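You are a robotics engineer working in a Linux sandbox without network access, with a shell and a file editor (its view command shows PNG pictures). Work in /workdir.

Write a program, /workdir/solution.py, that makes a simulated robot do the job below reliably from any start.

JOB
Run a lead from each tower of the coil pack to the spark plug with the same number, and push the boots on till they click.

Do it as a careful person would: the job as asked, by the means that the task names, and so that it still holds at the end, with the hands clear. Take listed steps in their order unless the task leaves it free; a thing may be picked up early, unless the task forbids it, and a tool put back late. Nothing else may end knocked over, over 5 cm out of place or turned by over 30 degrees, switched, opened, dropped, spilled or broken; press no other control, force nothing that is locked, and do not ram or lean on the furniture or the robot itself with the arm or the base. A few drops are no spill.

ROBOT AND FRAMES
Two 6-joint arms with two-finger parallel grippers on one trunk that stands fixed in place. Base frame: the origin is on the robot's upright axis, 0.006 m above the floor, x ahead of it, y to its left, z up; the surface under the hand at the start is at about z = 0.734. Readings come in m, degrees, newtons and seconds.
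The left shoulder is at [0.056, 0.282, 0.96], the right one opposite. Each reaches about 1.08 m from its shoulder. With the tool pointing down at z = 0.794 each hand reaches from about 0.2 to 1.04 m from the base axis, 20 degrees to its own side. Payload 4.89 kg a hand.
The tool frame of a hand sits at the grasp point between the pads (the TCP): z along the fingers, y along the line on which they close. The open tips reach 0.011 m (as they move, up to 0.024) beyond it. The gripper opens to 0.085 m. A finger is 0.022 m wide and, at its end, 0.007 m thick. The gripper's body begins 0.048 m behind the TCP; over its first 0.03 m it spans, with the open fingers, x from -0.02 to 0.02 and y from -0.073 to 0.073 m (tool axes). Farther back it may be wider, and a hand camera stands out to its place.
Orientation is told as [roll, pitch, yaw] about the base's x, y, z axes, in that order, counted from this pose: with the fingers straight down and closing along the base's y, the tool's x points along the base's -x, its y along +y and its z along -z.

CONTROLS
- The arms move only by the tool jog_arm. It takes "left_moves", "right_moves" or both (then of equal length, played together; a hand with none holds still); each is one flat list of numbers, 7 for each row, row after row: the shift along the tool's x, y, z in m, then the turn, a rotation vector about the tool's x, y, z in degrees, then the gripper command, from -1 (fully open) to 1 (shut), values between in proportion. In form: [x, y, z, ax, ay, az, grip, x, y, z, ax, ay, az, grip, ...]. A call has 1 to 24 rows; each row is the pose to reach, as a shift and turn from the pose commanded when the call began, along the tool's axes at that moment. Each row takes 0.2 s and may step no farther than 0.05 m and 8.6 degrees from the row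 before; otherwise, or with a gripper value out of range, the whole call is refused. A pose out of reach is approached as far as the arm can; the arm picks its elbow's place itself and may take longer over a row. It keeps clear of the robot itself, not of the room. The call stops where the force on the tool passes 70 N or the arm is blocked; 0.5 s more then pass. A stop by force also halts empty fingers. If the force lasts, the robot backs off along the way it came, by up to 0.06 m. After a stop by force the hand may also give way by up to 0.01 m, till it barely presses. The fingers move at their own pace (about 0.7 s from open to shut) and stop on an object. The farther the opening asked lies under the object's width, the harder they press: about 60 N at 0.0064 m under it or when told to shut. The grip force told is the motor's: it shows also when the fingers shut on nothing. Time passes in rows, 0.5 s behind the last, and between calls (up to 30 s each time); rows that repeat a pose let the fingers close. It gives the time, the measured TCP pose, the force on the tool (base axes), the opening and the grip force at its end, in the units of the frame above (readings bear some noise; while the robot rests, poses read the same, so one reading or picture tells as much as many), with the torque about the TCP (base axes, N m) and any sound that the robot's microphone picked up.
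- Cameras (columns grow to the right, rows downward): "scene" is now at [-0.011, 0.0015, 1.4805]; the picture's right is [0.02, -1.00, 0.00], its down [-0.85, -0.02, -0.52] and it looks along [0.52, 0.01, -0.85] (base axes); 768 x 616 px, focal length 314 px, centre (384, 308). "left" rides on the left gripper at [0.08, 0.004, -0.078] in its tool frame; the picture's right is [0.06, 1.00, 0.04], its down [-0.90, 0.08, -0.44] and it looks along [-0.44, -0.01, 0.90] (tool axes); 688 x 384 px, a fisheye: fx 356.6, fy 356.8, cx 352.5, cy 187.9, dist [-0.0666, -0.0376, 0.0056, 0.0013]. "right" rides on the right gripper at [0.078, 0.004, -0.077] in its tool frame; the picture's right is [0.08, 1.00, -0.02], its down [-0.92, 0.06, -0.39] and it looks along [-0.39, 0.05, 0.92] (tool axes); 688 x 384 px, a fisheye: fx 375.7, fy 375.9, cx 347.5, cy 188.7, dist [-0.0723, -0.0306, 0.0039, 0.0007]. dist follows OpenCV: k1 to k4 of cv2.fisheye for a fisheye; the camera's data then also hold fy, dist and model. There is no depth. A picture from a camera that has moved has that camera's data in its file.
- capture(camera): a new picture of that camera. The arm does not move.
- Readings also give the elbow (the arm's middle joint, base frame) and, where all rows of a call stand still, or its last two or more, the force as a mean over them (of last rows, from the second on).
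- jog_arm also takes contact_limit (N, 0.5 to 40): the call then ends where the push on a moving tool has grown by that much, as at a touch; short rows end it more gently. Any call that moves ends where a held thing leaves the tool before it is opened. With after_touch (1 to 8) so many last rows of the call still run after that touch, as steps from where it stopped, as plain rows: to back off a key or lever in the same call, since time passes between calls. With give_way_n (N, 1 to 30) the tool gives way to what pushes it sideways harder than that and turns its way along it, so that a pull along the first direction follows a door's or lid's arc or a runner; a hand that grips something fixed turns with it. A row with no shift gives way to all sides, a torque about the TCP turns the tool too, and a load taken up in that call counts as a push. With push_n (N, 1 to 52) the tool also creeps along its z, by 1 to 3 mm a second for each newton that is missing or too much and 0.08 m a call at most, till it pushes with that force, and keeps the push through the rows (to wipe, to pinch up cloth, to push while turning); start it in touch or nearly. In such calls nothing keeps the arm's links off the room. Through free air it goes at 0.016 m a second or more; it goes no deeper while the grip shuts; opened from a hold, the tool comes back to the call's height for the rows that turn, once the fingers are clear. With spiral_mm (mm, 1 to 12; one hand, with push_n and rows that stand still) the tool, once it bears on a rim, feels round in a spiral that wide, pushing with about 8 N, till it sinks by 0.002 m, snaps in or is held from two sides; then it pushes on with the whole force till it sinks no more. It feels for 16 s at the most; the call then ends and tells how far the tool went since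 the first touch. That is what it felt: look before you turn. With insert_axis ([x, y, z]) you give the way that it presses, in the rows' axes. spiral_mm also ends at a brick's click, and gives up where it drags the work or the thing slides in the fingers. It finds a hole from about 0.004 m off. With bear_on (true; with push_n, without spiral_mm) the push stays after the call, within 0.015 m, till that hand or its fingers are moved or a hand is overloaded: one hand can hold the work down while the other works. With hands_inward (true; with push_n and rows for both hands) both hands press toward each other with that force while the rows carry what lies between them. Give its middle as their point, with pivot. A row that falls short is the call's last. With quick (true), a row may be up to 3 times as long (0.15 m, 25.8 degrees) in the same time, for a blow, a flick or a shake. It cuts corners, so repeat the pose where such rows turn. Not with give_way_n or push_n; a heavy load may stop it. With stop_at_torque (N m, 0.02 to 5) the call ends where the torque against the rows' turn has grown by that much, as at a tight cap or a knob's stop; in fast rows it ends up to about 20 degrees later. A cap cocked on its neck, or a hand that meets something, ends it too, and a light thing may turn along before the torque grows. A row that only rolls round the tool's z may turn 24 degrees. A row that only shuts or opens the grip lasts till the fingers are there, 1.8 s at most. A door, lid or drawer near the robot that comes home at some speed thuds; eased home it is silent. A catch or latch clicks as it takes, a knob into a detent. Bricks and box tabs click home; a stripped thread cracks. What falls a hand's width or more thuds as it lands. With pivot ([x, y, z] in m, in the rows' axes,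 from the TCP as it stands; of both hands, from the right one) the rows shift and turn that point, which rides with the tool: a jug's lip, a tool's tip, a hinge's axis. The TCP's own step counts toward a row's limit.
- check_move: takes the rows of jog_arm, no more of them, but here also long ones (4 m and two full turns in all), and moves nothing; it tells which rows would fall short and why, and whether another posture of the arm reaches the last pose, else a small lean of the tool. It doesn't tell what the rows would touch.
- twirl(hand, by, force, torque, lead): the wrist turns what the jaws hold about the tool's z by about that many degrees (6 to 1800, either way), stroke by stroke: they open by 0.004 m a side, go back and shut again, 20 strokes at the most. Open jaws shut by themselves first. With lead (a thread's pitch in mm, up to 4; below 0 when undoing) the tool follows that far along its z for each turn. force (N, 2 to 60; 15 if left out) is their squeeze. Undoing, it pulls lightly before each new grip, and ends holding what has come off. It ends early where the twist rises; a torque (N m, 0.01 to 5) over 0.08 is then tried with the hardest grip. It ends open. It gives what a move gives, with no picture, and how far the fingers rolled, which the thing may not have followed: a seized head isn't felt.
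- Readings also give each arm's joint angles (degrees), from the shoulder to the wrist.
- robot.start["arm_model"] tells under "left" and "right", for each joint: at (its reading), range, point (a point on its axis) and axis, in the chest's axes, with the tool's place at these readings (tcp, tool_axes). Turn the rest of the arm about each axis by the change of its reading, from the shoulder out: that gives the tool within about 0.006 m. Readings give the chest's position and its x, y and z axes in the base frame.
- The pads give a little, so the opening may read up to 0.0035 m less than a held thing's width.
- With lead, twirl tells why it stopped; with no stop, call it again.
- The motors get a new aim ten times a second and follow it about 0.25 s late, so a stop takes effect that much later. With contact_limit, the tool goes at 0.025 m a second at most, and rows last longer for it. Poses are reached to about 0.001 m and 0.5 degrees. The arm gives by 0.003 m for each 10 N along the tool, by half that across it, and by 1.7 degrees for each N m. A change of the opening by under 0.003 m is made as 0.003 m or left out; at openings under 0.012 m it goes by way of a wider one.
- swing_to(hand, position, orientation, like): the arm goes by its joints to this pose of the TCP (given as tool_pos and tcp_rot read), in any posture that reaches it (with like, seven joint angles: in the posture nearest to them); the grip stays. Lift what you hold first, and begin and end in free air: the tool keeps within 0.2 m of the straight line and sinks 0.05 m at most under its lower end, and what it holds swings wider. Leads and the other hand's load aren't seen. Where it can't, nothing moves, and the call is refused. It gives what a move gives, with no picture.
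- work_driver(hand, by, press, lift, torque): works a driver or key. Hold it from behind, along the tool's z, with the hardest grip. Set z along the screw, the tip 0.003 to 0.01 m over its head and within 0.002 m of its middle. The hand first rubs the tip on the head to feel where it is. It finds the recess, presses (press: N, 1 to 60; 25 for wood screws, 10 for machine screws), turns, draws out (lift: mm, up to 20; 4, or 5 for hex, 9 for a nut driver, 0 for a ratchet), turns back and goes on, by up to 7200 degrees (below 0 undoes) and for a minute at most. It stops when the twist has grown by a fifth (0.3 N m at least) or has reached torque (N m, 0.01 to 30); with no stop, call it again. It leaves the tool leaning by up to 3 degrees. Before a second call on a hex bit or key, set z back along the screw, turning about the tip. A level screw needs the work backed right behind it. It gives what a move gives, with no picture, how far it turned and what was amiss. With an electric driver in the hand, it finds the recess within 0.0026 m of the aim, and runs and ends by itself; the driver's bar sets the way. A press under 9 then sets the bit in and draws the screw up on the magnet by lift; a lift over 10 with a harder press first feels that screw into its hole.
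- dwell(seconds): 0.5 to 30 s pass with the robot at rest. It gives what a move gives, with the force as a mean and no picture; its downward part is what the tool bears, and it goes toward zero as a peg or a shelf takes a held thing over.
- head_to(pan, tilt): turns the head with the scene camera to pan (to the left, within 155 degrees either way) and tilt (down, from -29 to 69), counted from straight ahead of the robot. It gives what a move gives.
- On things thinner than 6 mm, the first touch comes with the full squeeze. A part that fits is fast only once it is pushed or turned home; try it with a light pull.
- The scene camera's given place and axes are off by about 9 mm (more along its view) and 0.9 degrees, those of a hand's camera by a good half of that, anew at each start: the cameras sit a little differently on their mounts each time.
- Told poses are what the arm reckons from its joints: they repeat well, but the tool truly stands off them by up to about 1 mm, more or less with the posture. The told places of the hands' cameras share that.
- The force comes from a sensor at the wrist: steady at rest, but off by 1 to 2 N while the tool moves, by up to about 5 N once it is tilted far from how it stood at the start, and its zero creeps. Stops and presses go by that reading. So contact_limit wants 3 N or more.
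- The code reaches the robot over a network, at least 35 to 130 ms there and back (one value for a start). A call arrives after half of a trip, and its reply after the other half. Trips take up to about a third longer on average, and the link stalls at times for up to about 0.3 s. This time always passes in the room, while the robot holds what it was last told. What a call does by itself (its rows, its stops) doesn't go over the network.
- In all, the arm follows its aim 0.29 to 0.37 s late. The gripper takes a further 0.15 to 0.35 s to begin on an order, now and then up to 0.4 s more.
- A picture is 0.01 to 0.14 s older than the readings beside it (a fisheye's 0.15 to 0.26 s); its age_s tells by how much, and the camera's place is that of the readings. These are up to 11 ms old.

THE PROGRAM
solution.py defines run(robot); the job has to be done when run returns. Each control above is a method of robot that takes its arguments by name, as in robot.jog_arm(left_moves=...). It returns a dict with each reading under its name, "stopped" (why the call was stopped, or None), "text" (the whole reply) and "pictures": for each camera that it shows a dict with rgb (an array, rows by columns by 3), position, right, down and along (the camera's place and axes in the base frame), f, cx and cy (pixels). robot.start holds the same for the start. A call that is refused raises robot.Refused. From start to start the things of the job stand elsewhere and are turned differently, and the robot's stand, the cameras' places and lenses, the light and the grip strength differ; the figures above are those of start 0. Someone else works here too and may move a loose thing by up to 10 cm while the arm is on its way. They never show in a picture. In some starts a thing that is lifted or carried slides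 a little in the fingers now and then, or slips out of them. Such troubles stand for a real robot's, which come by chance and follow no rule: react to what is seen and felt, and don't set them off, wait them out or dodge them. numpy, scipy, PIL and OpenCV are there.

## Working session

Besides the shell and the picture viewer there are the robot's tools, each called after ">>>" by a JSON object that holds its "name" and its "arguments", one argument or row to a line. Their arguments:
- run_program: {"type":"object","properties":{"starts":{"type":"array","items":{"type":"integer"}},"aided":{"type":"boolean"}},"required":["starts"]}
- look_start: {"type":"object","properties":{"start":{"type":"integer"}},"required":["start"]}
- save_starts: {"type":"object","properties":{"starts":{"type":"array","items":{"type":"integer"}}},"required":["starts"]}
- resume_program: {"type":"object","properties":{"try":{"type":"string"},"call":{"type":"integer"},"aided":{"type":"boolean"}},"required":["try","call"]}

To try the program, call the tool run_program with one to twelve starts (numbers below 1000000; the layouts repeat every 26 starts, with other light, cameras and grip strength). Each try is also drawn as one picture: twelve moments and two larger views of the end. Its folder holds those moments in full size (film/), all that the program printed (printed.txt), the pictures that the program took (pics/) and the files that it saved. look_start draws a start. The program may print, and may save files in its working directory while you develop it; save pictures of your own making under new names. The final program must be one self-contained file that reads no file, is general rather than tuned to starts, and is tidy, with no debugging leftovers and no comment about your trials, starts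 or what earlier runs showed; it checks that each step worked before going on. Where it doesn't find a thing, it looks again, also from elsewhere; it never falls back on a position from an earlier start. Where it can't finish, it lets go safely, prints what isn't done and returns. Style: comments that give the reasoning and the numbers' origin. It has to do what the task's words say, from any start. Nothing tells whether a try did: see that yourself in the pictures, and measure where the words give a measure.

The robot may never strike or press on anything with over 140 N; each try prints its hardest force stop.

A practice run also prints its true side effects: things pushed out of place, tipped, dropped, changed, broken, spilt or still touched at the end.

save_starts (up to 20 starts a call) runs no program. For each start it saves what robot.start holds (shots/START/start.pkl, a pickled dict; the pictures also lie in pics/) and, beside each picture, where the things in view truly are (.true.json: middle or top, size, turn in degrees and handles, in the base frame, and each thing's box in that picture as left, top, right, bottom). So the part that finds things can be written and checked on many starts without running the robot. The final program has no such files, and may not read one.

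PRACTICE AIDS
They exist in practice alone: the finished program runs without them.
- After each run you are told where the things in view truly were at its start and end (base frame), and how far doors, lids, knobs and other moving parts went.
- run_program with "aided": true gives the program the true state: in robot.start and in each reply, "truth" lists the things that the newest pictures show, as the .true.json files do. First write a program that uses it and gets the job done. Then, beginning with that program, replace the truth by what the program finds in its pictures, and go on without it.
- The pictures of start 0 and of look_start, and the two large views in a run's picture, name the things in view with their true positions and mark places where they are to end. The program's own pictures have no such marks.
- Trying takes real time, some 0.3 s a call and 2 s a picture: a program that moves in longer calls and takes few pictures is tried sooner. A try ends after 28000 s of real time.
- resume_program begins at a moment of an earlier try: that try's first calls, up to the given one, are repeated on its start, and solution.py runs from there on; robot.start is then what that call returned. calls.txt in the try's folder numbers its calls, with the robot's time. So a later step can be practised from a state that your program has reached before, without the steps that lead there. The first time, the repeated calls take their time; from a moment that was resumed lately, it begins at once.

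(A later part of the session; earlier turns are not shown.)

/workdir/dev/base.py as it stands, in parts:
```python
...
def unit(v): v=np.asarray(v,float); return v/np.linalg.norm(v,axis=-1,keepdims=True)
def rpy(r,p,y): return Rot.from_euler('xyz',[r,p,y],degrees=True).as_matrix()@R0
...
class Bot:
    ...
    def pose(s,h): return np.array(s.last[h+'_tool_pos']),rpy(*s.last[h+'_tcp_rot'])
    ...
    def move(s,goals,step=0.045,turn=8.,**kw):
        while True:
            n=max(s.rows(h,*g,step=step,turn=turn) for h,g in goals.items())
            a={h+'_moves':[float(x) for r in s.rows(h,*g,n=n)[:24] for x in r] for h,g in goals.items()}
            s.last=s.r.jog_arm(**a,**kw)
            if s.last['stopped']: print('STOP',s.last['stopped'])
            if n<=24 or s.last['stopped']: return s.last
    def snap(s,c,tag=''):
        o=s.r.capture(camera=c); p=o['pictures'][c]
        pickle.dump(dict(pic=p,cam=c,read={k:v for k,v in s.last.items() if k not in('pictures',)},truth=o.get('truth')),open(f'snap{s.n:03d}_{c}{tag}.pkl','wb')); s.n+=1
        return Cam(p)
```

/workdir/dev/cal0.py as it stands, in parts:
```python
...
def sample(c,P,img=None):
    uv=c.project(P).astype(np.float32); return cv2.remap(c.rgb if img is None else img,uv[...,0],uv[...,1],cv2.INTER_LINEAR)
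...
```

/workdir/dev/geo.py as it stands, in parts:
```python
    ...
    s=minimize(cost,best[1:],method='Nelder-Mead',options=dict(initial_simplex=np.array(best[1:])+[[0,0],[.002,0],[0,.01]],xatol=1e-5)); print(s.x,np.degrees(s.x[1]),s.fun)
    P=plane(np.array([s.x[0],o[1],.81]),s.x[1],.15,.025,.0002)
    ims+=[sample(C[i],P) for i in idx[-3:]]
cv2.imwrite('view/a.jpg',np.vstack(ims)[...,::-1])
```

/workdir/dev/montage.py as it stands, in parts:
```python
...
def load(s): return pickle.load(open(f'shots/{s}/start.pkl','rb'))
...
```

View /workdir/view/a.jpg

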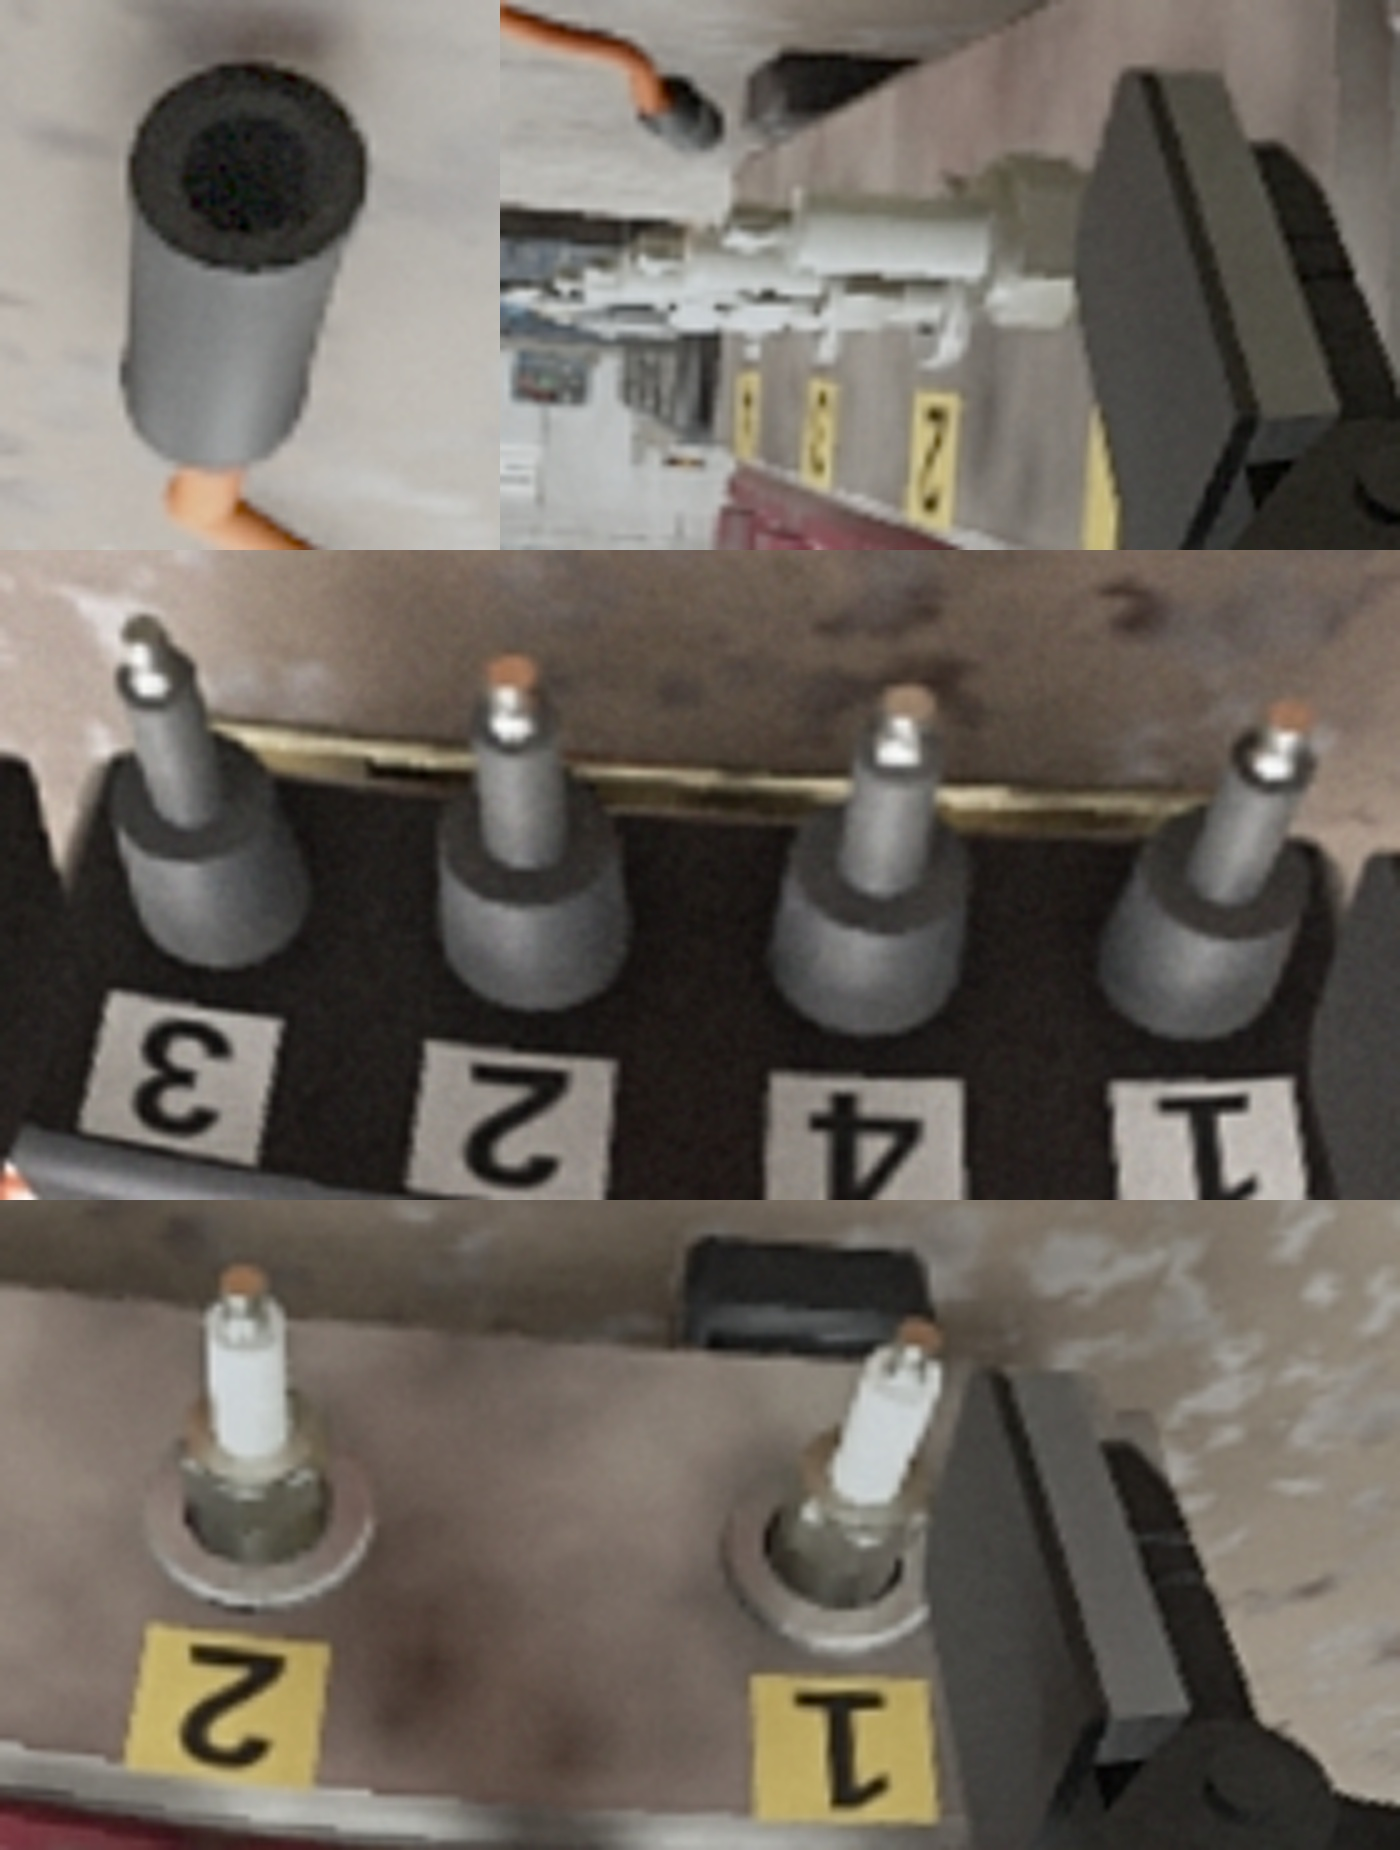

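```bash
cd /workdir; sed -i 's/,.15,.025,.0002)/,.15,.025,.00025)/; s/idx\[-3:\]/idx[-2:]/' dev/geo.py; python3 dev/geo.py
```

```text
[ 0.53199991 -0.02260163] -1.2949778308070747 -0.598673403263092
[ 0.52556828 -0.01751358] -1.0034541341763505 -0.8248390555381775/workdir/dev/geo.py:7: RuntimeWarning: invalid value encountered in scalar divide
  def ncc(a,b): a=a-a.mean();b=b-b.mean(); return (a*b).sum()/np.sqrt((a*a).sum()*(b*b).sum())
```

View /workdir/view/a.jpg

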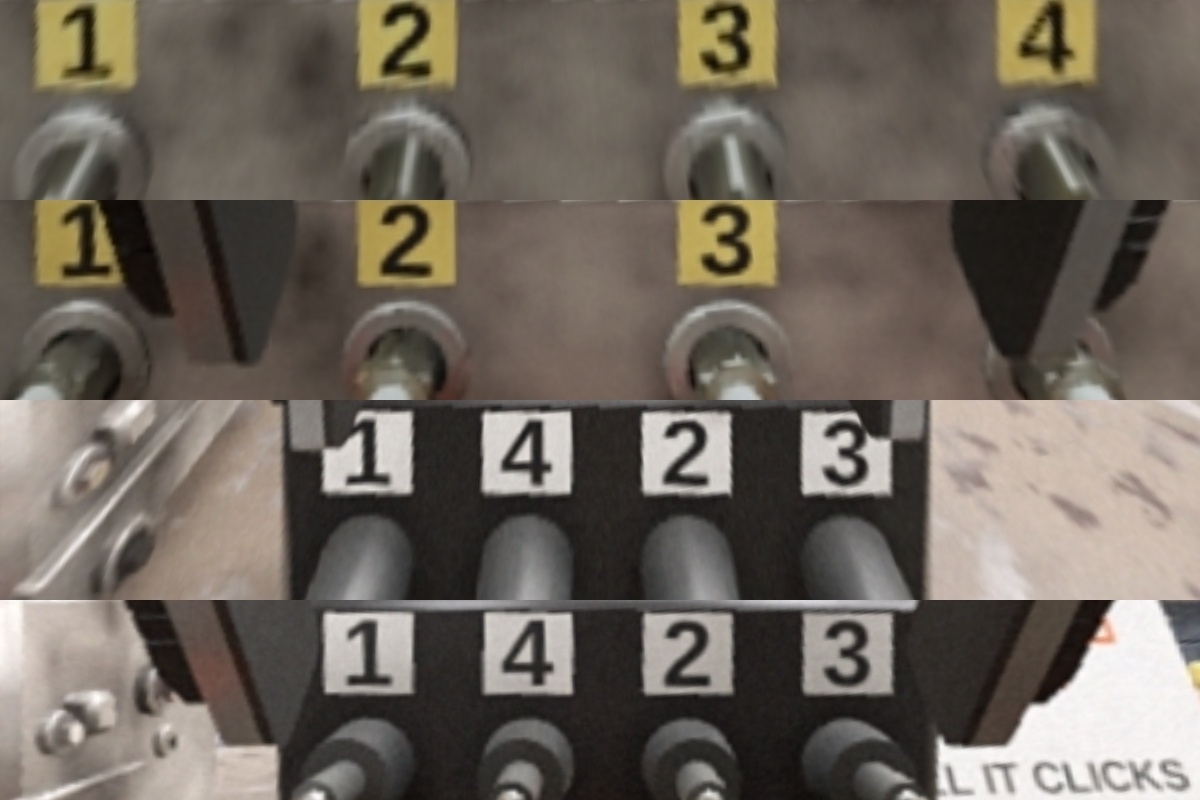

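```bash
cd /workdir; cat > dev/geo2.py <<'E'
from cal0 import *
C,z=pickle.load(open('view/cal0.pkl','rb'))
yaw=np.arctan2(-(0.532-0.5256),0.32); u=np.array([np.cos(yaw),np.sin(yaw),0]); v=np.array([-u[1],u[0],0])
def top(o,u,v,a0,a1,w=.02,res=.0002):
    A,B=np.meshgrid(np.arange(a0,a1-1e-9,res),np.arange(-w,w-1e-9,res)); return o+A[...,None]*u-B[...,None]*v
def tick(im):
    for k in range(0,im.shape[1],25): cv2.line(im,(k,0),(k,20 if k%50==0 else 10),(0,255,0),1)
    return im
r1=[tick(sample(C[i],top(np.array([.5322,.08825,.794])+.04*v,u,v,-.07,.01))) for i in (13,17,19)]
r2=[tick(sample(C[i],top(np.array([.5256,-.232,.794])+.02*v,u,v,-.07,.01))) for i in (14,18,20)]
t=[x for x in C[0].truth if x['name']=='lead boot']; print(C[0].truth[:3])
a=np.radians(-89); uu=np.array([np.cos(a),np.sin(a),0]); vv=np.array([-uu[1],uu[0],0])
r3=[tick(sample(C[i],top(np.array([.41,-.303,.743]),uu,vv,-.04,.04))) for i in (2,6,16)]
cv2.imwrite('view/a.jpg',np.vstack([np.hstack(r) for r in (r1,r2,r3)])[...,::-1]); print(np.degrees(yaw))
E
python3 dev/geo2.py
```

```text
[{'name': 'plug lead', 'centre': [0.221, -0.089, 0.737], 'corners': [[0.231, 0.144, 0.742], [0.27, -0.321, 0.743], [0.27, -0.321, 0.743], [0.231, 0.144, 0.742]], 'top_z': 0.745}, {'name': 'lead boot', 'centre': [0.242, 0.167, 0.744], 'size': [0.018, 0.018, 0.054], 'yaw': 88.0, 'tilt': 93, 'foot_top_z': [0.733, 0.755]}, {'name': 'lead boot', 'centre': [0.277, -0.346, 0.743], 'size': [0.018, 0.018, 0.054], 'yaw': 16.0, 'tilt': 90, 'foot_top_z': [0.734, 0.752]}]
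-1.1457628381751164
```

View /workdir/view/a.jpg

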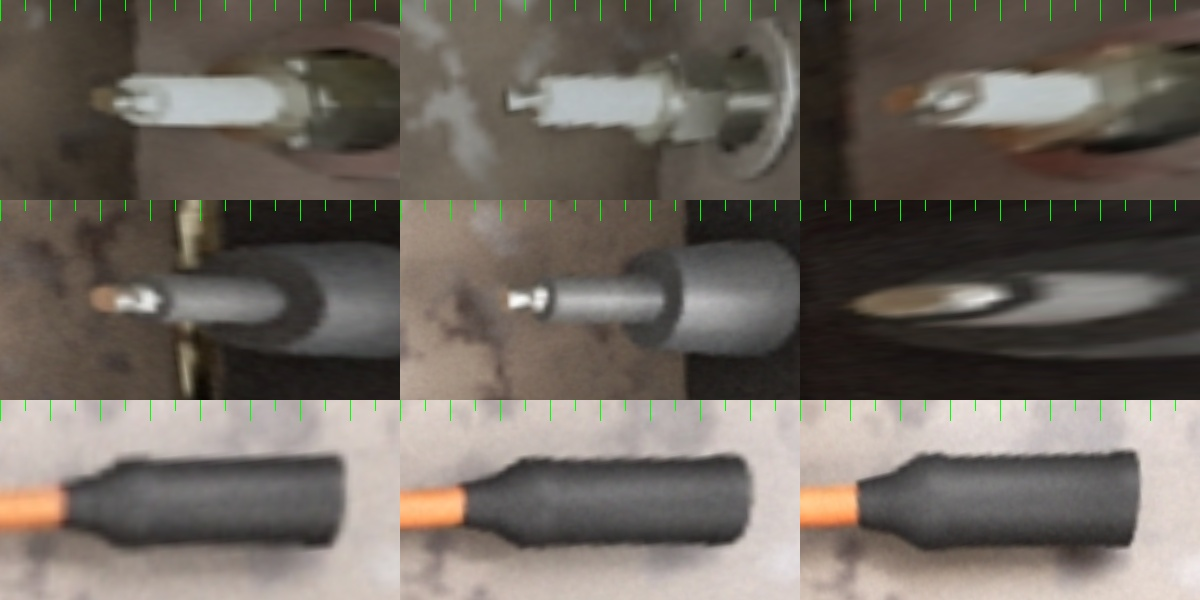

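```bash
cd /workdir; cat > dev/e3.py <<'E'
ZT=0.734; YAW=-1.146; U=np.array([np.cos(np.radians(YAW)),np.sin(np.radians(YAW)),0]); V=np.array([-U[1],U[0],0]); UP=np.array([0,0,1.])
PLUG={n:np.array([.5322,.08825,.794])+V*(.12-.08*i) for i,n in enumerate((1,2,3,4))}
TOW={n:np.array([.5256,-.232,.794])+V*(.06-.04*i) for i,n in enumerate((1,4,2,3))}
STD=None
def extra(o):
    return [l for l in o['text'].split('\n') if not l.startswith(('left','right','chest','head','time'))]
def leads(truth):
    out=[]; B=[np.array(x['centre']) for x in truth if x['name']=='lead boot']
    for x in truth:
        if x['name']=='plug lead':
            e=[]
            for c in (x['corners'][0],x['corners'][1]):
                b=min(B,key=lambda b:abs(np.linalg.norm(b-c)-.026)); e.append((b,unit(b-c)))
            out.append(sorted(e,key=lambda q:-q[0][1]))
    return out
def run(robot):
    b=Bot(robot); t=time.time()
    def grip(**w):
        for h in w: b.grip[h]=1-2*w[h]/.085
        b.last=robot.jog_arm(**{h+'_moves':[0,0,0,0,0,0,b.grip[h]]*2 for h in w})
        print('grip',[(b.last[h+'_grip_width'],b.last[h+'_grasp_force'],b.last[h+'_ft_force']) for h in w],extra(b.last))
    def tru(): 
        o=robot.capture(camera='scene'); return o['truth']
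    L=leads(robot.start['truth'])
    for n,k in ((4,3),(2,1)):
        e=dict(zip(('left','right'),L[k]))
        R={h:rpy(0,0,np.degrees(np.arctan2(e[h][1][1],e[h][1][0]))) for h in e}
        P={h:np.r_[e[h][0][:2],ZT+.026] for h in e}
        b.move({h:(P[h]+UP*.2,R[h]) for h in e}); grip(left=.034,right=.034)
        b.move({h:(P[h]+UP*.04,R[h]) for h in e}); b.snap('left'); b.snap('right')
        b.move({h:(P[h],R[h]) for h in e},contact_limit=8); print([b.last[h+'_tool_pos'] for h in e])
        grip(left=0,right=0); b.snap('left'); b.snap('right')
        b.move({h:(P[h]+UP*.01-U*.1,R[h]) for h in e},step=.02)
        b.move({h:(P[h]+UP*.15-U*.1,R[h]) for h in e},step=.02); b.snap('scene'); b.snap('left')
        Ri=rpy(0,0,YAW); T={'left':PLUG[n]+UP*.017-U*(.027+.049),'right':TOW[n]+UP*.017-U*(.027+.049)}
        b.move({h:(T[h]-U*.015,Ri) for h in e},step=.02,turn=5);b.move({h:(T[h]-U*.01,Ri) for h in e})
        b.snap('scene'); b.snap('left'); b.snap('right')
        print([x for x in tru() if x['name']=='lead boot' and x['centre'][2]>.77],[b.last[h+'_tool_pos'] for h in e])
        for h in e:
            b.move({h:(T[h]-U*.002,Ri)})
            for i in range(30):
                o=b.last=robot.jog_arm(**{h+'_moves':[-.0015,0,0,0,0,0,1]*2})
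                d=np.array(o[h+'_tool_pos'])-T[h]; print(h,np.round([d@U*1e3,d@V*1e3,d[2]*1e3],1),o[h+'_tcp_rot'],o[h+'_ft_force'],o[h+'_moment'],extra(o))
                if np.linalg.norm(o[h+'_ft_force'])>50: break
            b.snap(h)
            b.last=robot.jog_arm(**{h+'_moves':[.005,0,0,0,0,0,1]*2})
            grip(**{h:.03}); b.snap(h)
            p,_=b.pose(h); b.move({h:(p+UP*.06,Ri)},step=.02); b.snap(h)
        print([x for x in tru() if x['name']=='lead boot' and x['centre'][2]>.77],time.time()-t)
        b.move({h:(b.pose(h)[0]+UP*.1-U*.05,Ri) for h in e})
E
cat dev/base.py dev/e3.py > solution.py
```

```text
(no output)
```

>>> {"name": "run_program", "arguments": {
  "starts": [0],
  "aided": true
}}

```text
start 0: the program ran to its end; ended at 196 s after 178 calls; force stops 1, the hardest at 94 N; side effects: none; picture: runs/005_start0/film.png
truly, at the start (base frame, m): plug lead middle [0.221, -0.089, 0.737]; lead boot middle [0.242, 0.167, 0.744], turned 88.0 degrees; lead boot middle [0.277, -0.346, 0.743], turned 16.0 degrees; plug lead middle [0.392, -0.038, 0.739]; lead boot middle [0.352, 0.224, 0.743], turned 14.0 degrees; lead boot middle [0.41, -0.303, 0.743], turned 1.0 degrees; plug lead middle [0.328, 0.088, 0.739]; lead boot middle [0.277, 0.343, 0.743], turned -159.0 degrees; lead boot middle [0.299, -0.172, 0.743], turned -18.0 degrees; plug lead middle [0.452, 0.086, 0.739]; lead boot middle [0.429, 0.265, 0.743], turned -13.0 degrees; lead boot middle [0.514, -0.085, 0.743], turned 17.0 degrees; lead chart middle [0.755, -0.308, 0.86], turned -85.0 degrees
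truly, at the end (base frame, m): plug lead middle [0.22, -0.089, 0.736]; lead boot middle [0.233, 0.169, 0.744], turned 7.0 degrees; lead boot middle [0.275, -0.347, 0.743], turned -164.0 degrees; plug lead middle [0.386, -0.059, 0.777]; lead boot middle [0.486, 0.129, 0.794], turned 88.0 degrees; lead boot middle [0.478, -0.251, 0.793], turned 129.0 degrees; plug lead middle [0.262, 0.092, 0.739]; lead boot middle [0.255, 0.357, 0.743], turned -7.0 degrees; lead boot middle [0.29, -0.172, 0.743], turned 6.0 degrees; plug lead middle [0.452, 0.086, 0.739]; lead boot middle [0.429, 0.265, 0.743], turned -13.0 degrees; lead boot middle [0.514, -0.085, 0.743], turned 17.0 degrees; lead chart middle [0.755, -0.308, 0.86], turned -85.0 degrees
-0.03] ['stops so far: 1, the hardest at 94 N']
right [14.3 -0.   2.1] [0.0, 0.4, -1.0] [-15.9, 2.3, 9.5] [0.04, 0.1, -0.03] ['stops so far: 1, the hardest at 94 N']
right [15.   0.1  2.1] [-0.1, 0.6, -1.0] [-19.0, 2.1, 10.0] [0.03, 0.15, -0.04] ['stops so far: 1, the hardest at 94 N']
right [20.3  0.1  1.9] [0.0, 0.1, -1.0] [-8.5, 2.0, 6.4] [0.06, -0.04, -0.04] ['stops so far: 1, the hardest at 94 N']
right [20.6  0.2  1.9] [-0.2, 0.2, -1.1] [-11.2, -0.5, 7.6] [0.02, 0.0, -0.08] ['stops so far: 1, the hardest at 94 N']
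right [20.9  0.1  1.7] [0.0, 0.3, -1.0] [-13.8, 2.2, 8.4] [0.03, 0.05, -0.03] ['stops so far: 1, the hardest at 94 N']
right [21.4  0.1  1.8] [0.0, 0.6, -1.0] [-18.9, 1.9, 9.7] [0.06, 0.11, -0.04] ['stops so far: 1, the hardest at 94 N']
right [21.9  0.2  1.9] [-0.1, 0.8, -1.0] [-22.5, 1.6, 10.7] [0.05, 0.15, -0.05] ['stops so far: 1, the hardest at 94 N']
right [22.3  0.2  1.9] [-0.1, 0.9, -1.0] [-25.4, 1.6, 11.1] [0.02, 0.22, -0.06] ['stops so far: 1, the hardest at 94 N']
right [22.6  0.2  2.1] [-0.1, 1.1, -1.0] [-28.2, 1.2, 12.0] [0.03, 0.28, -0.06] ['stops so far: 1, the hardest at 94 N']
right [23.   0.2  2.1] [-0.1, 1.3, -1.0] [-31.2, 1.4, 12.5] [-0.02, 0.31, -0.06] ['stops so far: 1, the hardest at 94 N']
right [23.3  0.2  2. ] [-0.1, 1.5, -1.0] [-34.4, 1.0, 13.2] [0.01, 0.38, -0.07] ['stops so far: 1, the hardest at 94 N']
right [23.8  0.3  1.8] [-0.1, 1.7, -1.0] [-37.2, 0.9, 13.6] [-0.01, 0.47, -0.07] ['stops so far: 1, the hardest at 94 N']
right [25.9  0.3  1.6] [-0.2, 2.1, -1.0] [-36.2, 0.9, 14.8] [-0.02, 0.73, -0.08] ['stops so far: 1, the hardest at 94 N']
right [27.3  0.1  1.7] [-0.2, 2.1, -1.0] [-35.5, 0.9, 14.9] [0.0, 0.75, -0.08] ['stops so far: 1, the hardest at 94 N']
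right [28.9  0.3  1.7] [-0.2, 2.2, -1.0] [-35.2, 1.0, 14.7] [-0.02, 0.74, -0.08] ['stops so far: 1, the hardest at 94 N']
right [30.2  0.3  1.9] [-0.2, 2.3, -1.0] [-35.7, 1.0, 14.7] [-0.01, 0.83, -0.06] ['heard: snap', 'stops so far: 1, the hardest at 94 N']
right [30.6  0.3  1.9] [-0.1, 2.5, -1.0] [-38.7, 1.0, 15.2] [-0.02, 0.92, -0.08] ['stops so far: 1, the hardest at 94 N']
grip [(0.0296, 0.0, [-0.2, 0.2, 0.0])] ['stops so far: 1, the hardest at 94 N']
[{'name': 'lead boot', 'centre': [0.486, 0.129, 0.794], 'size': [0.018, 0.018, 0.054], 'yaw': 88.0, 'tilt': 90, 'foot_top_z': [0.783, 0.804]}, {'name': 'lead boot', 'centre': [0.478, -0.251, 0.793], 'size': [0.018, 0.018, 0.054], 'yaw': 129.0, 'tilt': 92, 'foot_top_z': [0.783, 0.804]}] 300.1243977546692
```

```bash
cd /workdir; sed "s/, *'stops so far[^']*'//; s/'stops so far[^']*'//" runs/005_start0/printed.txt > view/p.txt; head -12 view/p.txt | cut -c1-400; grep -n grip view/p.txt | cut -c1-100; tail -75 view/p.txt | head -58 | cut -c1-420
```

```text
grip [(0.0344, 0.0, [0.2, 0.3, 0.0]), (0.0344, 0.0, [0.3, -0.5, -0.2])] []
STOP stopped in row 4 (right hand): the force on the tool passed its limit at 94 N (the readings are from after the stop); the commanded pose is now the measured one
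STOP stopped in row 1 (right hand): the force on the tool changed by as much as was asked; the commanded pose now lies on the row's line, as far along as the tool got
[[0.4296, 0.2647, 0.8868], [0.5136, -0.0842, 0.8895]]
grip [(0.0, 42.0, [-0.3, 0.3, -0.4]), (0.0, 48.3, [0.5, 0.1, -0.4])] []
[] [[0.4435, -0.0298, 0.8116], [0.4398, -0.2105, 0.811]]
left [-0.5  0.6 -0.7] [-0.3, 0.1, -1.1] [-0.7, 0.1, 0.2] [-0.02, -0.11, 0.0] []
left [ 1.4  0.7 -0.5] [-0.3, 0.1, -1.1] [-0.5, 0.3, -0.2] [-0.04, -0.08, 0.02] []
left [ 2.6 -0.4 -0.6] [-0.3, 0.1, -1.1] [-0.2, -0.1, -0.2] [0.02, -0.03, 0.01] []
left [ 4.7 -0.2 -0.5] [-0.3, 0.1, -1.1] [-0.5, 0.2, -0.2] [-0.01, -0.08, 0.01] []
left [ 5.4 -0.2 -0.4] [-0.3, 0.1, -1.1] [-0.4, 0.0, 0.0] [0.01, -0.06, 0.01] []
left [ 7.2  0.1 -0.5] [-0.3, 0.1, -1.1] [-0.1, 0.1, 0.0] [-0.02, -0.01, 0.0] []
1:grip [(0.0344, 0.0, [0.2, 0.3, 0.0]), (0.0344, 0.0, [0.3, -0.5, -0.2])] []
5:grip [(0.0, 42.0, [-0.3, 0.3, -0.4]), (0.0, 48.3, [0.5, 0.1, -0.4])] []
31:grip [(0.03, 0.1, [0.2, 0.6, 0.3])] []
56:grip [(0.03, 0.1, [-0.5, 0.1, -0.6])] []
58:grip [(0.034, 0.1, [0.4, -1.1, -0.3]), (0.034, 0.0, [0.4, 0.3, -0.5])] []
61:grip [(0.018, 60.2, [1.0, -0.1, 0.9]), (0.018, 59.8, [0.0, 0.0, -0.3])] []
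93:grip [(0.0296, 0.1, [-0.1, 0.1, 0.2])] []
124:grip [(0.0296, 0.0, [-0.2, 0.2, 0.0])] []
right [16.6  0.6  0.1] [-0.2, 1.6, -0.8] [-33.0, -2.2, 6.9] [-0.04, 0.37, -0.06] []
right [16.7  0.6  0.2] [-0.2, 1.9, -0.8] [-38.8, -2.6, 8.6] [-0.06, 0.47, -0.07] []
right [16.8  0.6  0. ] [-0.2, 2.0, -0.8] [-41.3, 0.4, 9.0] [-0.05, 0.5, -0.05] []
right [16.8  0.7  0.1] [-0.2, 2.3, -1.1] [-46.3, 0.2, 10.4] [-0.01, 0.56, -0.03] []
right [16.9  0.7  0.1] [-0.2, 2.5, -1.1] [-49.0, 0.1, 10.9] [-0.05, 0.58, -0.03] []
grip [(0.03, 0.1, [-0.5, 0.1, -0.6])] []
[] 90.02937912940979
grip [(0.034, 0.1, [0.4, -1.1, -0.3]), (0.034, 0.0, [0.4, 0.3, -0.5])] []
STOP stopped in row 1 (left hand): the force on the tool changed by as much as was asked; the commanded pose now lies on the row's line, as far along as the tool got
[[0.3519, 0.2241, 0.7637], [0.41, -0.303, 0.7636]]
grip [(0.018, 60.2, [1.0, -0.1, 0.9]), (0.018, 59.8, [0.0, 0.0, -0.3])] []
[{'name': 'lead boot', 'centre': [0.447, 0.13, 0.79], 'size': [0.018, 0.018, 0.054], 'yaw': 90.0, 'tilt': 90, 'foot_top_z': [0.78, 0.801]}, {'name': 'lead boot', 'centre': [0.439, -0.251, 0.791], 'size': [0.018, 0.018, 0.054], 'yaw': 92.0, 'tilt': 90, 'foot_top_z': [0.781, 0.8]}] [[0.4466, 0.13, 0.811], [0.4392, -0.2507, 0.8109]]
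left [-0.3 -0.1 -0.1] [-0.3, 0.0, -0.9] [-0.8, -0.4, 0.2] [-0.03, -0.13, 0.05] []
left [-0.  -0.1  0.1] [-0.3, 0.1, -0.9] [-3.8, -0.4, 1.3] [0.0, -0.11, 0.06] []
left [ 0.2 -0.1  0.3] [-0.3, 0.2, -0.9] [-6.4, -0.4, 2.1] [0.0, -0.08, 0.06] []
left [0.5 0.1 0.6] [-0.3, 0.4, -0.9] [-12.2, -0.1, 3.8] [-0.04, -0.03, 0.05] []
left [0.8 0.1 0.9] [-0.3, 0.4, -0.9] [-15.9, 0.2, 7.0] [-0.01, -0.05, 0.06] []
left [ 5.6 -0.2  2. ] [-0.4, -0.1, -0.9] [-6.6, -0.5, 6.4] [-0.02, -0.13, 0.04] []
left [ 7.  -0.4  2.6] [-0.3, -0.1, -0.9] [-8.6, 0.6, 6.5] [-0.07, -0.11, 0.06] []
left [ 7.9 -0.4  2.7] [-0.3, -0.1, -0.8] [-11.5, 1.2, 9.2] [-0.05, -0.16, 0.08] []
left [10.9 -0.3  2.5] [-0.3, -0.3, -0.8] [-5.4, 1.3, 7.6] [-0.07, -0.17, 0.08] []
left [11.5 -0.3  2.8] [-0.3, -0.1, -0.8] [-8.7, 1.0, 8.6] [-0.03, -0.12, 0.08] []
left [12.3 -0.2  2.7] [-0.3, 0.0, -0.8] [-11.5, 1.2, 9.7] [-0.08, -0.08, 0.08] []
left [12.7 -0.2  2.7] [-0.3, 0.1, -0.9] [-11.9, 1.1, 9.6] [-0.07, -0.04, 0.07] []
left [13.4 -0.3  2.9] [-0.3, 0.3, -0.9] [-16.7, 1.0, 11.2] [-0.1, 0.04, 0.07] []
left [18.2 -0.3  2.7] [-0.4, -0.3, -0.8] [-5.6, -0.3, 8.5] [-0.07, -0.25, 0.05] []
left [19.2 -0.2  2.8] [-0.3, -0.1, -0.8] [-8.5, 0.3, 8.8] [-0.03, -0.16, 0.08] []
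left [19.7 -0.2  2.9] [-0.3, 0.1, -0.8] [-12.0, 0.4, 9.8] [-0.03, -0.07, 0.08] []
left [20.1 -0.3  3. ] [-0.3, 0.2, -0.8] [-15.1, 0.8, 10.9] [-0.08, -0.02, 0.08] []
left [20.5 -0.3  3. ] [-0.3, 0.4, -0.9] [-18.2, 0.7, 11.5] [-0.07, 0.0, 0.08] []
left [21.  -0.2  3. ] [-0.3, 0.5, -0.9] [-20.9, 0.5, 12.3] [-0.05, 0.03, 0.07] []
left [21.3 -0.2  3. ] [-0.3, 0.7, -0.9] [-24.2, 0.6, 13.2] [-0.05, 0.07, 0.07] []
left [21.8 -0.2  2.7] [-0.3, 0.9, -0.9] [-27.1, 0.6, 13.9] [-0.06, 0.18, 0.07] []
left [22.1 -0.2  2.7] [-0.3, 1.0, -0.9] [-29.3, 0.4, 14.4] [-0.03, 0.21, 0.06] []
left [28.6 -0.1  2.9] [-0.4, 0.5, -0.9] [-17.2, 0.0, 11.0] [-0.07, 0.1, 0.05] ['heard: snap']
left [28.7 -0.1  3. ] [-0.3, 0.7, -0.9] [-21.4, 0.9, 12.0] [-0.06, 0.21, 0.06] []
left [28.8 -0.1  3. ] [-0.3, 0.9, -1.0] [-24.2, 0.7, 12.4] [-0.02, 0.27, 0.05] []
left [28.9 -0.1  3.1] [-0.3, 1.1, -1.0] [-26.7, 0.7, 13.2] [-0.03, 0.35, 0.04] []
left [29.  -0.1  3.2] [-0.3, 1.5, -1.1] [-32.1, 0.9, 14.6] [-0.03, 0.45, 0.03] []
left [29.1 -0.1  3.2] [-0.3, 1.6, -1.1] [-35.0, 1.0, 14.9] [-0.04, 0.52, 0.01] []
left [29.1 -0.1  3.2] [-0.3, 1.9, -1.2] [-40.4, 1.2, 16.3] [-0.05, 0.6, -0.01] []
left [29.1 -0.1  3.2] [-0.3, 2.0, -1.2] [-43.4, 1.4, 17.0] [-0.09, 0.6, 0.01] []
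grip [(0.0296, 0.1, [-0.1, 0.1, 0.2])] []
right [-0.7 -0.  -0.7] [-0.1, 0.0, -1.1] [0.3, 0.2, -0.8] [0.02, 0.03, -0.07] []
right [ 1.3  0.  -0.5] [-0.1, 0.0, -1.1] [0.0, 0.2, -0.5] [0.02, -0.03, -0.06] []
right [ 1.5  0.  -0.4] [-0.1, 0.1, -1.1] [-2.6, -0.3, 0.3] [0.03, 0.01, -0.08] []
right [ 1.7  0.  -0.1] [-0.2, 0.3, -1.1] [-8.9, -0.8, 2.4] [0.02, 0.07, -0.08] []
right [1.8 0.2 0.3] [-0.2, 0.4, -1.1] [-12.1, -0.9, 3.0] [0.0, 0.09, -0.09] []
right [ 6.5 -0.2  1.7] [-0.1, 0.0, -1.1] [-5.8, 1.0, 8.3] [0.08, -0.02, -0.04] []
right [7.5 0.1 1.7] [-0.1, -0.2, -1.1] [-4.0, 0.6, 4.9] [0.05, 0.01, -0.06] []
right [8.  0.2 2.2] [-0.2, -0.1, -1.1] [-7.7, -0.6, 6.3] [0.02, 0.0, -0.1] []
right [9.6 0.1 2.2] [0.0, -0.1, -1.0] [-8.2, 2.3, 7.0] [0.02, -0.05, -0.03] []
right [12.4  0.1  1.9] [-0.1, -0.2, -1.1] [-3.8, -0.2, 5.6] [0.04, -0.06, -0.07] []
right [12.8 -0.1  1.9] [0.0, -0.1, -1.0] [-7.5, 2.5, 6.8] [0.07, -0.01, -0.01] []
right [13.2  0.3  2.1] [-0.2, 0.1, -1.1] [-10.5, -0.1, 7.8] [-0.02, 0.0, -0.08] []
right [13.7  0.2  2.1] [0.0, 0.2, -1.0] [-13.3, 2.3, 8.7] [0.05, 0.02, -0.03] []
right [14.3 -0.   2.1] [0.0, 0.4, -1.0] [-15.9, 2.3, 9.5] [0.04, 0.1, -0.03] []
right [15.   0.1  2.1] [-0.1, 0.6, -1.0] [-19.0, 2.1, 10.0] [0.03, 0.15, -0.04] []
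```

View /workdir/runs/005_start0/film.png

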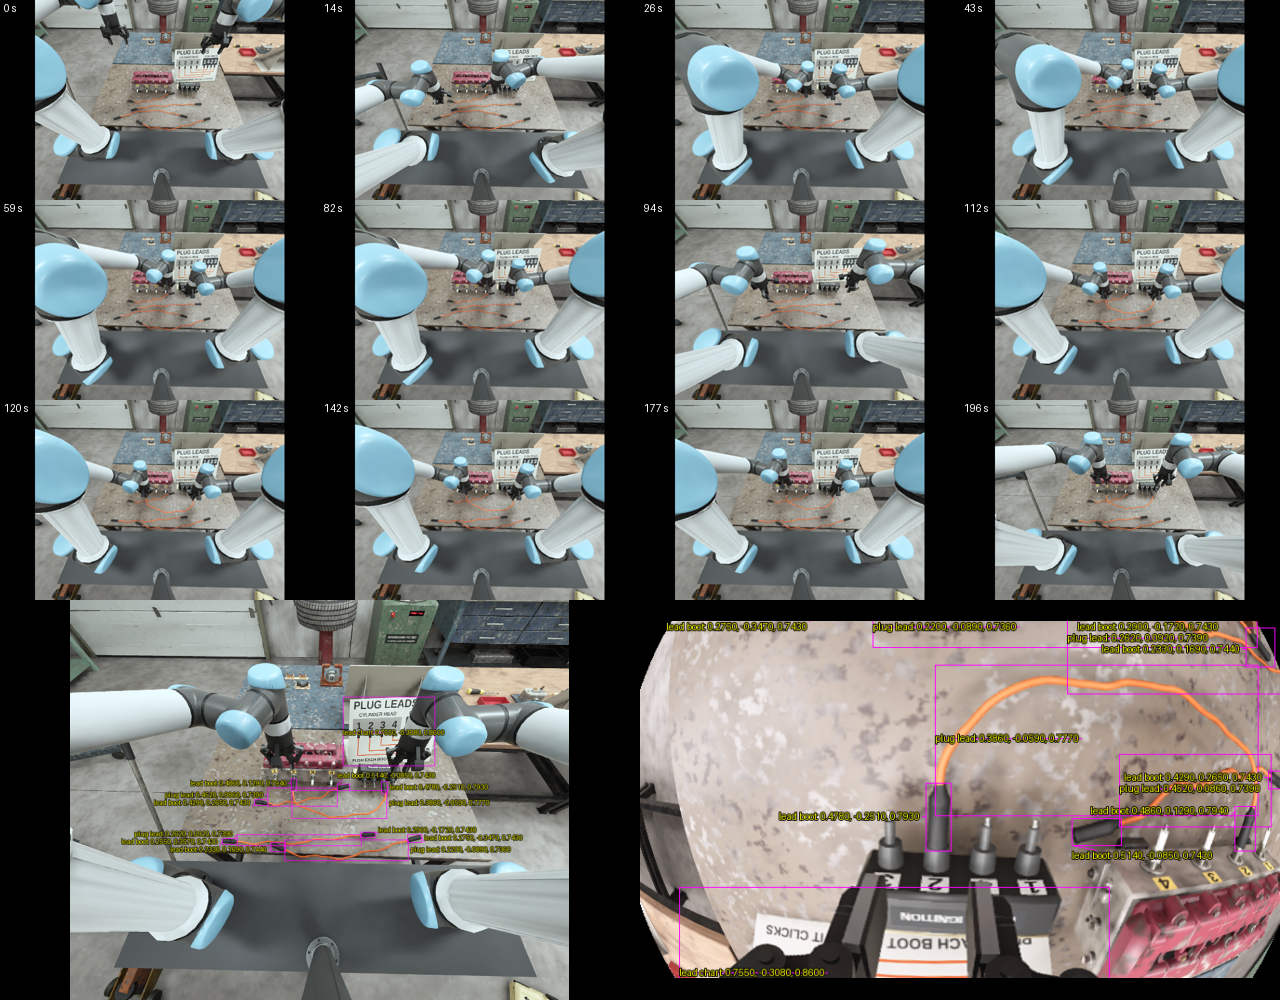

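>>> {"name": "save_starts", "arguments": {
  "starts": [26,27,28,29,30,31,32,33,34,35,36,37,38,39,40,41,42,43,44,45]
}}

```text
shots/26: start.pkl, pics/000_scene.true.json, pics/000_right.true.json, pics/000_left.true.json
shots/27: start.pkl, pics/000_scene.true.json, pics/000_right.true.json, pics/000_left.true.json
shots/28: start.pkl, pics/000_scene.true.json, pics/000_right.true.json, pics/000_left.true.json
shots/29: start.pkl, pics/000_scene.true.json, pics/000_right.true.json, pics/000_left.true.json
shots/30: start.pkl, pics/000_scene.true.json, pics/000_right.true.json, pics/000_left.true.json
shots/31: start.pkl, pics/000_scene.true.json, pics/000_right.true.json, pics/000_left.true.json
shots/32: start.pkl, pics/000_scene.true.json, pics/000_right.true.json, pics/000_left.true.json
shots/33: start.pkl, pics/000_scene.true.json, pics/000_right.true.json, pics/000_left.true.json
shots/34: start.pkl, pics/000_scene.true.json, pics/000_right.true.json, pics/000_left.true.json
shots/35: start.pkl, pics/000_scene.true.json, pics/000_right.true.json, pics/000_left.true.json
shots/36: start.pkl, pics/000_scene.true.json, pics/000_right.true.json, pics/000_left.true.json
shots/37: start.pkl, pics/000_scene.true.json, pics/000_right.true.json, pics/000_left.true.json
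shots/38: start.pkl, pics/000_scene.true.json, pics/000_right.true.json, pics/000_left.true.json
shots/39: start.pkl, pics/000_scene.true.json, pics/000_right.true.json, pics/000_left.true.json
shots/40: start.pkl, pics/000_scene.true.json, pics/000_right.true.json, pics/000_left.true.json
shots/41: start.pkl, pics/000_scene.true.json, pics/000_right.true.json, pics/000_left.true.json
shots/42: start.pkl, pics/000_scene.true.json, pics/000_right.true.json, pics/000_left.true.json
shots/43: start.pkl, pics/000_scene.true.json, pics/000_right.true.json, pics/000_left.true.json
shots/44: start.pkl, pics/000_scene.true.json, pics/000_right.true.json, pics/000_left.true.json
shots/45: start.pkl, pics/000_scene.true.json, pics/000_right.true.json, pics/000_left.true.json
```

>>> {"name": "save_starts", "arguments": {
  "starts": [46,47,48,49,50,51,52,53,54,55,56,57,58,59,60,61,62,63,64,65]
}}

```text
shots/46: start.pkl, pics/000_scene.true.json, pics/000_right.true.json, pics/000_left.true.json
shots/47: start.pkl, pics/000_scene.true.json, pics/000_right.true.json, pics/000_left.true.json
shots/48: start.pkl, pics/000_scene.true.json, pics/000_right.true.json, pics/000_left.true.json
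shots/49: start.pkl, pics/000_scene.true.json, pics/000_right.true.json, pics/000_left.true.json
shots/50: start.pkl, pics/000_scene.true.json, pics/000_right.true.json, pics/000_left.true.json
shots/51: start.pkl, pics/000_scene.true.json, pics/000_right.true.json, pics/000_left.true.json
shots/52: start.pkl, pics/000_scene.true.json, pics/000_right.true.json, pics/000_left.true.json
shots/53: start.pkl, pics/000_scene.true.json, pics/000_right.true.json, pics/000_left.true.json
shots/54: start.pkl, pics/000_scene.true.json, pics/000_right.true.json, pics/000_left.true.json
shots/55: start.pkl, pics/000_scene.true.json, pics/000_right.true.json, pics/000_left.true.json
shots/56: start.pkl, pics/000_scene.true.json, pics/000_right.true.json, pics/000_left.true.json
shots/57: start.pkl, pics/000_scene.true.json, pics/000_right.true.json, pics/000_left.true.json
shots/58: start.pkl, pics/000_scene.true.json, pics/000_right.true.json, pics/000_left.true.json
shots/59: start.pkl, pics/000_scene.true.json, pics/000_right.true.json, pics/000_left.true.json
shots/60: start.pkl, pics/000_scene.true.json, pics/000_right.true.json, pics/000_left.true.json
start 61: the simulator could not run this start; take another
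shots/62: start.pkl, pics/000_scene.true.json, pics/000_right.true.json, pics/000_left.true.json
shots/63: start.pkl, pics/000_scene.true.json, pics/000_right.true.json, pics/000_left.true.json
shots/64: start.pkl, pics/000_scene.true.json, pics/000_right.true.json, pics/000_left.true.json
shots/65: start.pkl, pics/000_scene.true.json, pics/000_right.true.json, pics/000_left.true.json
```

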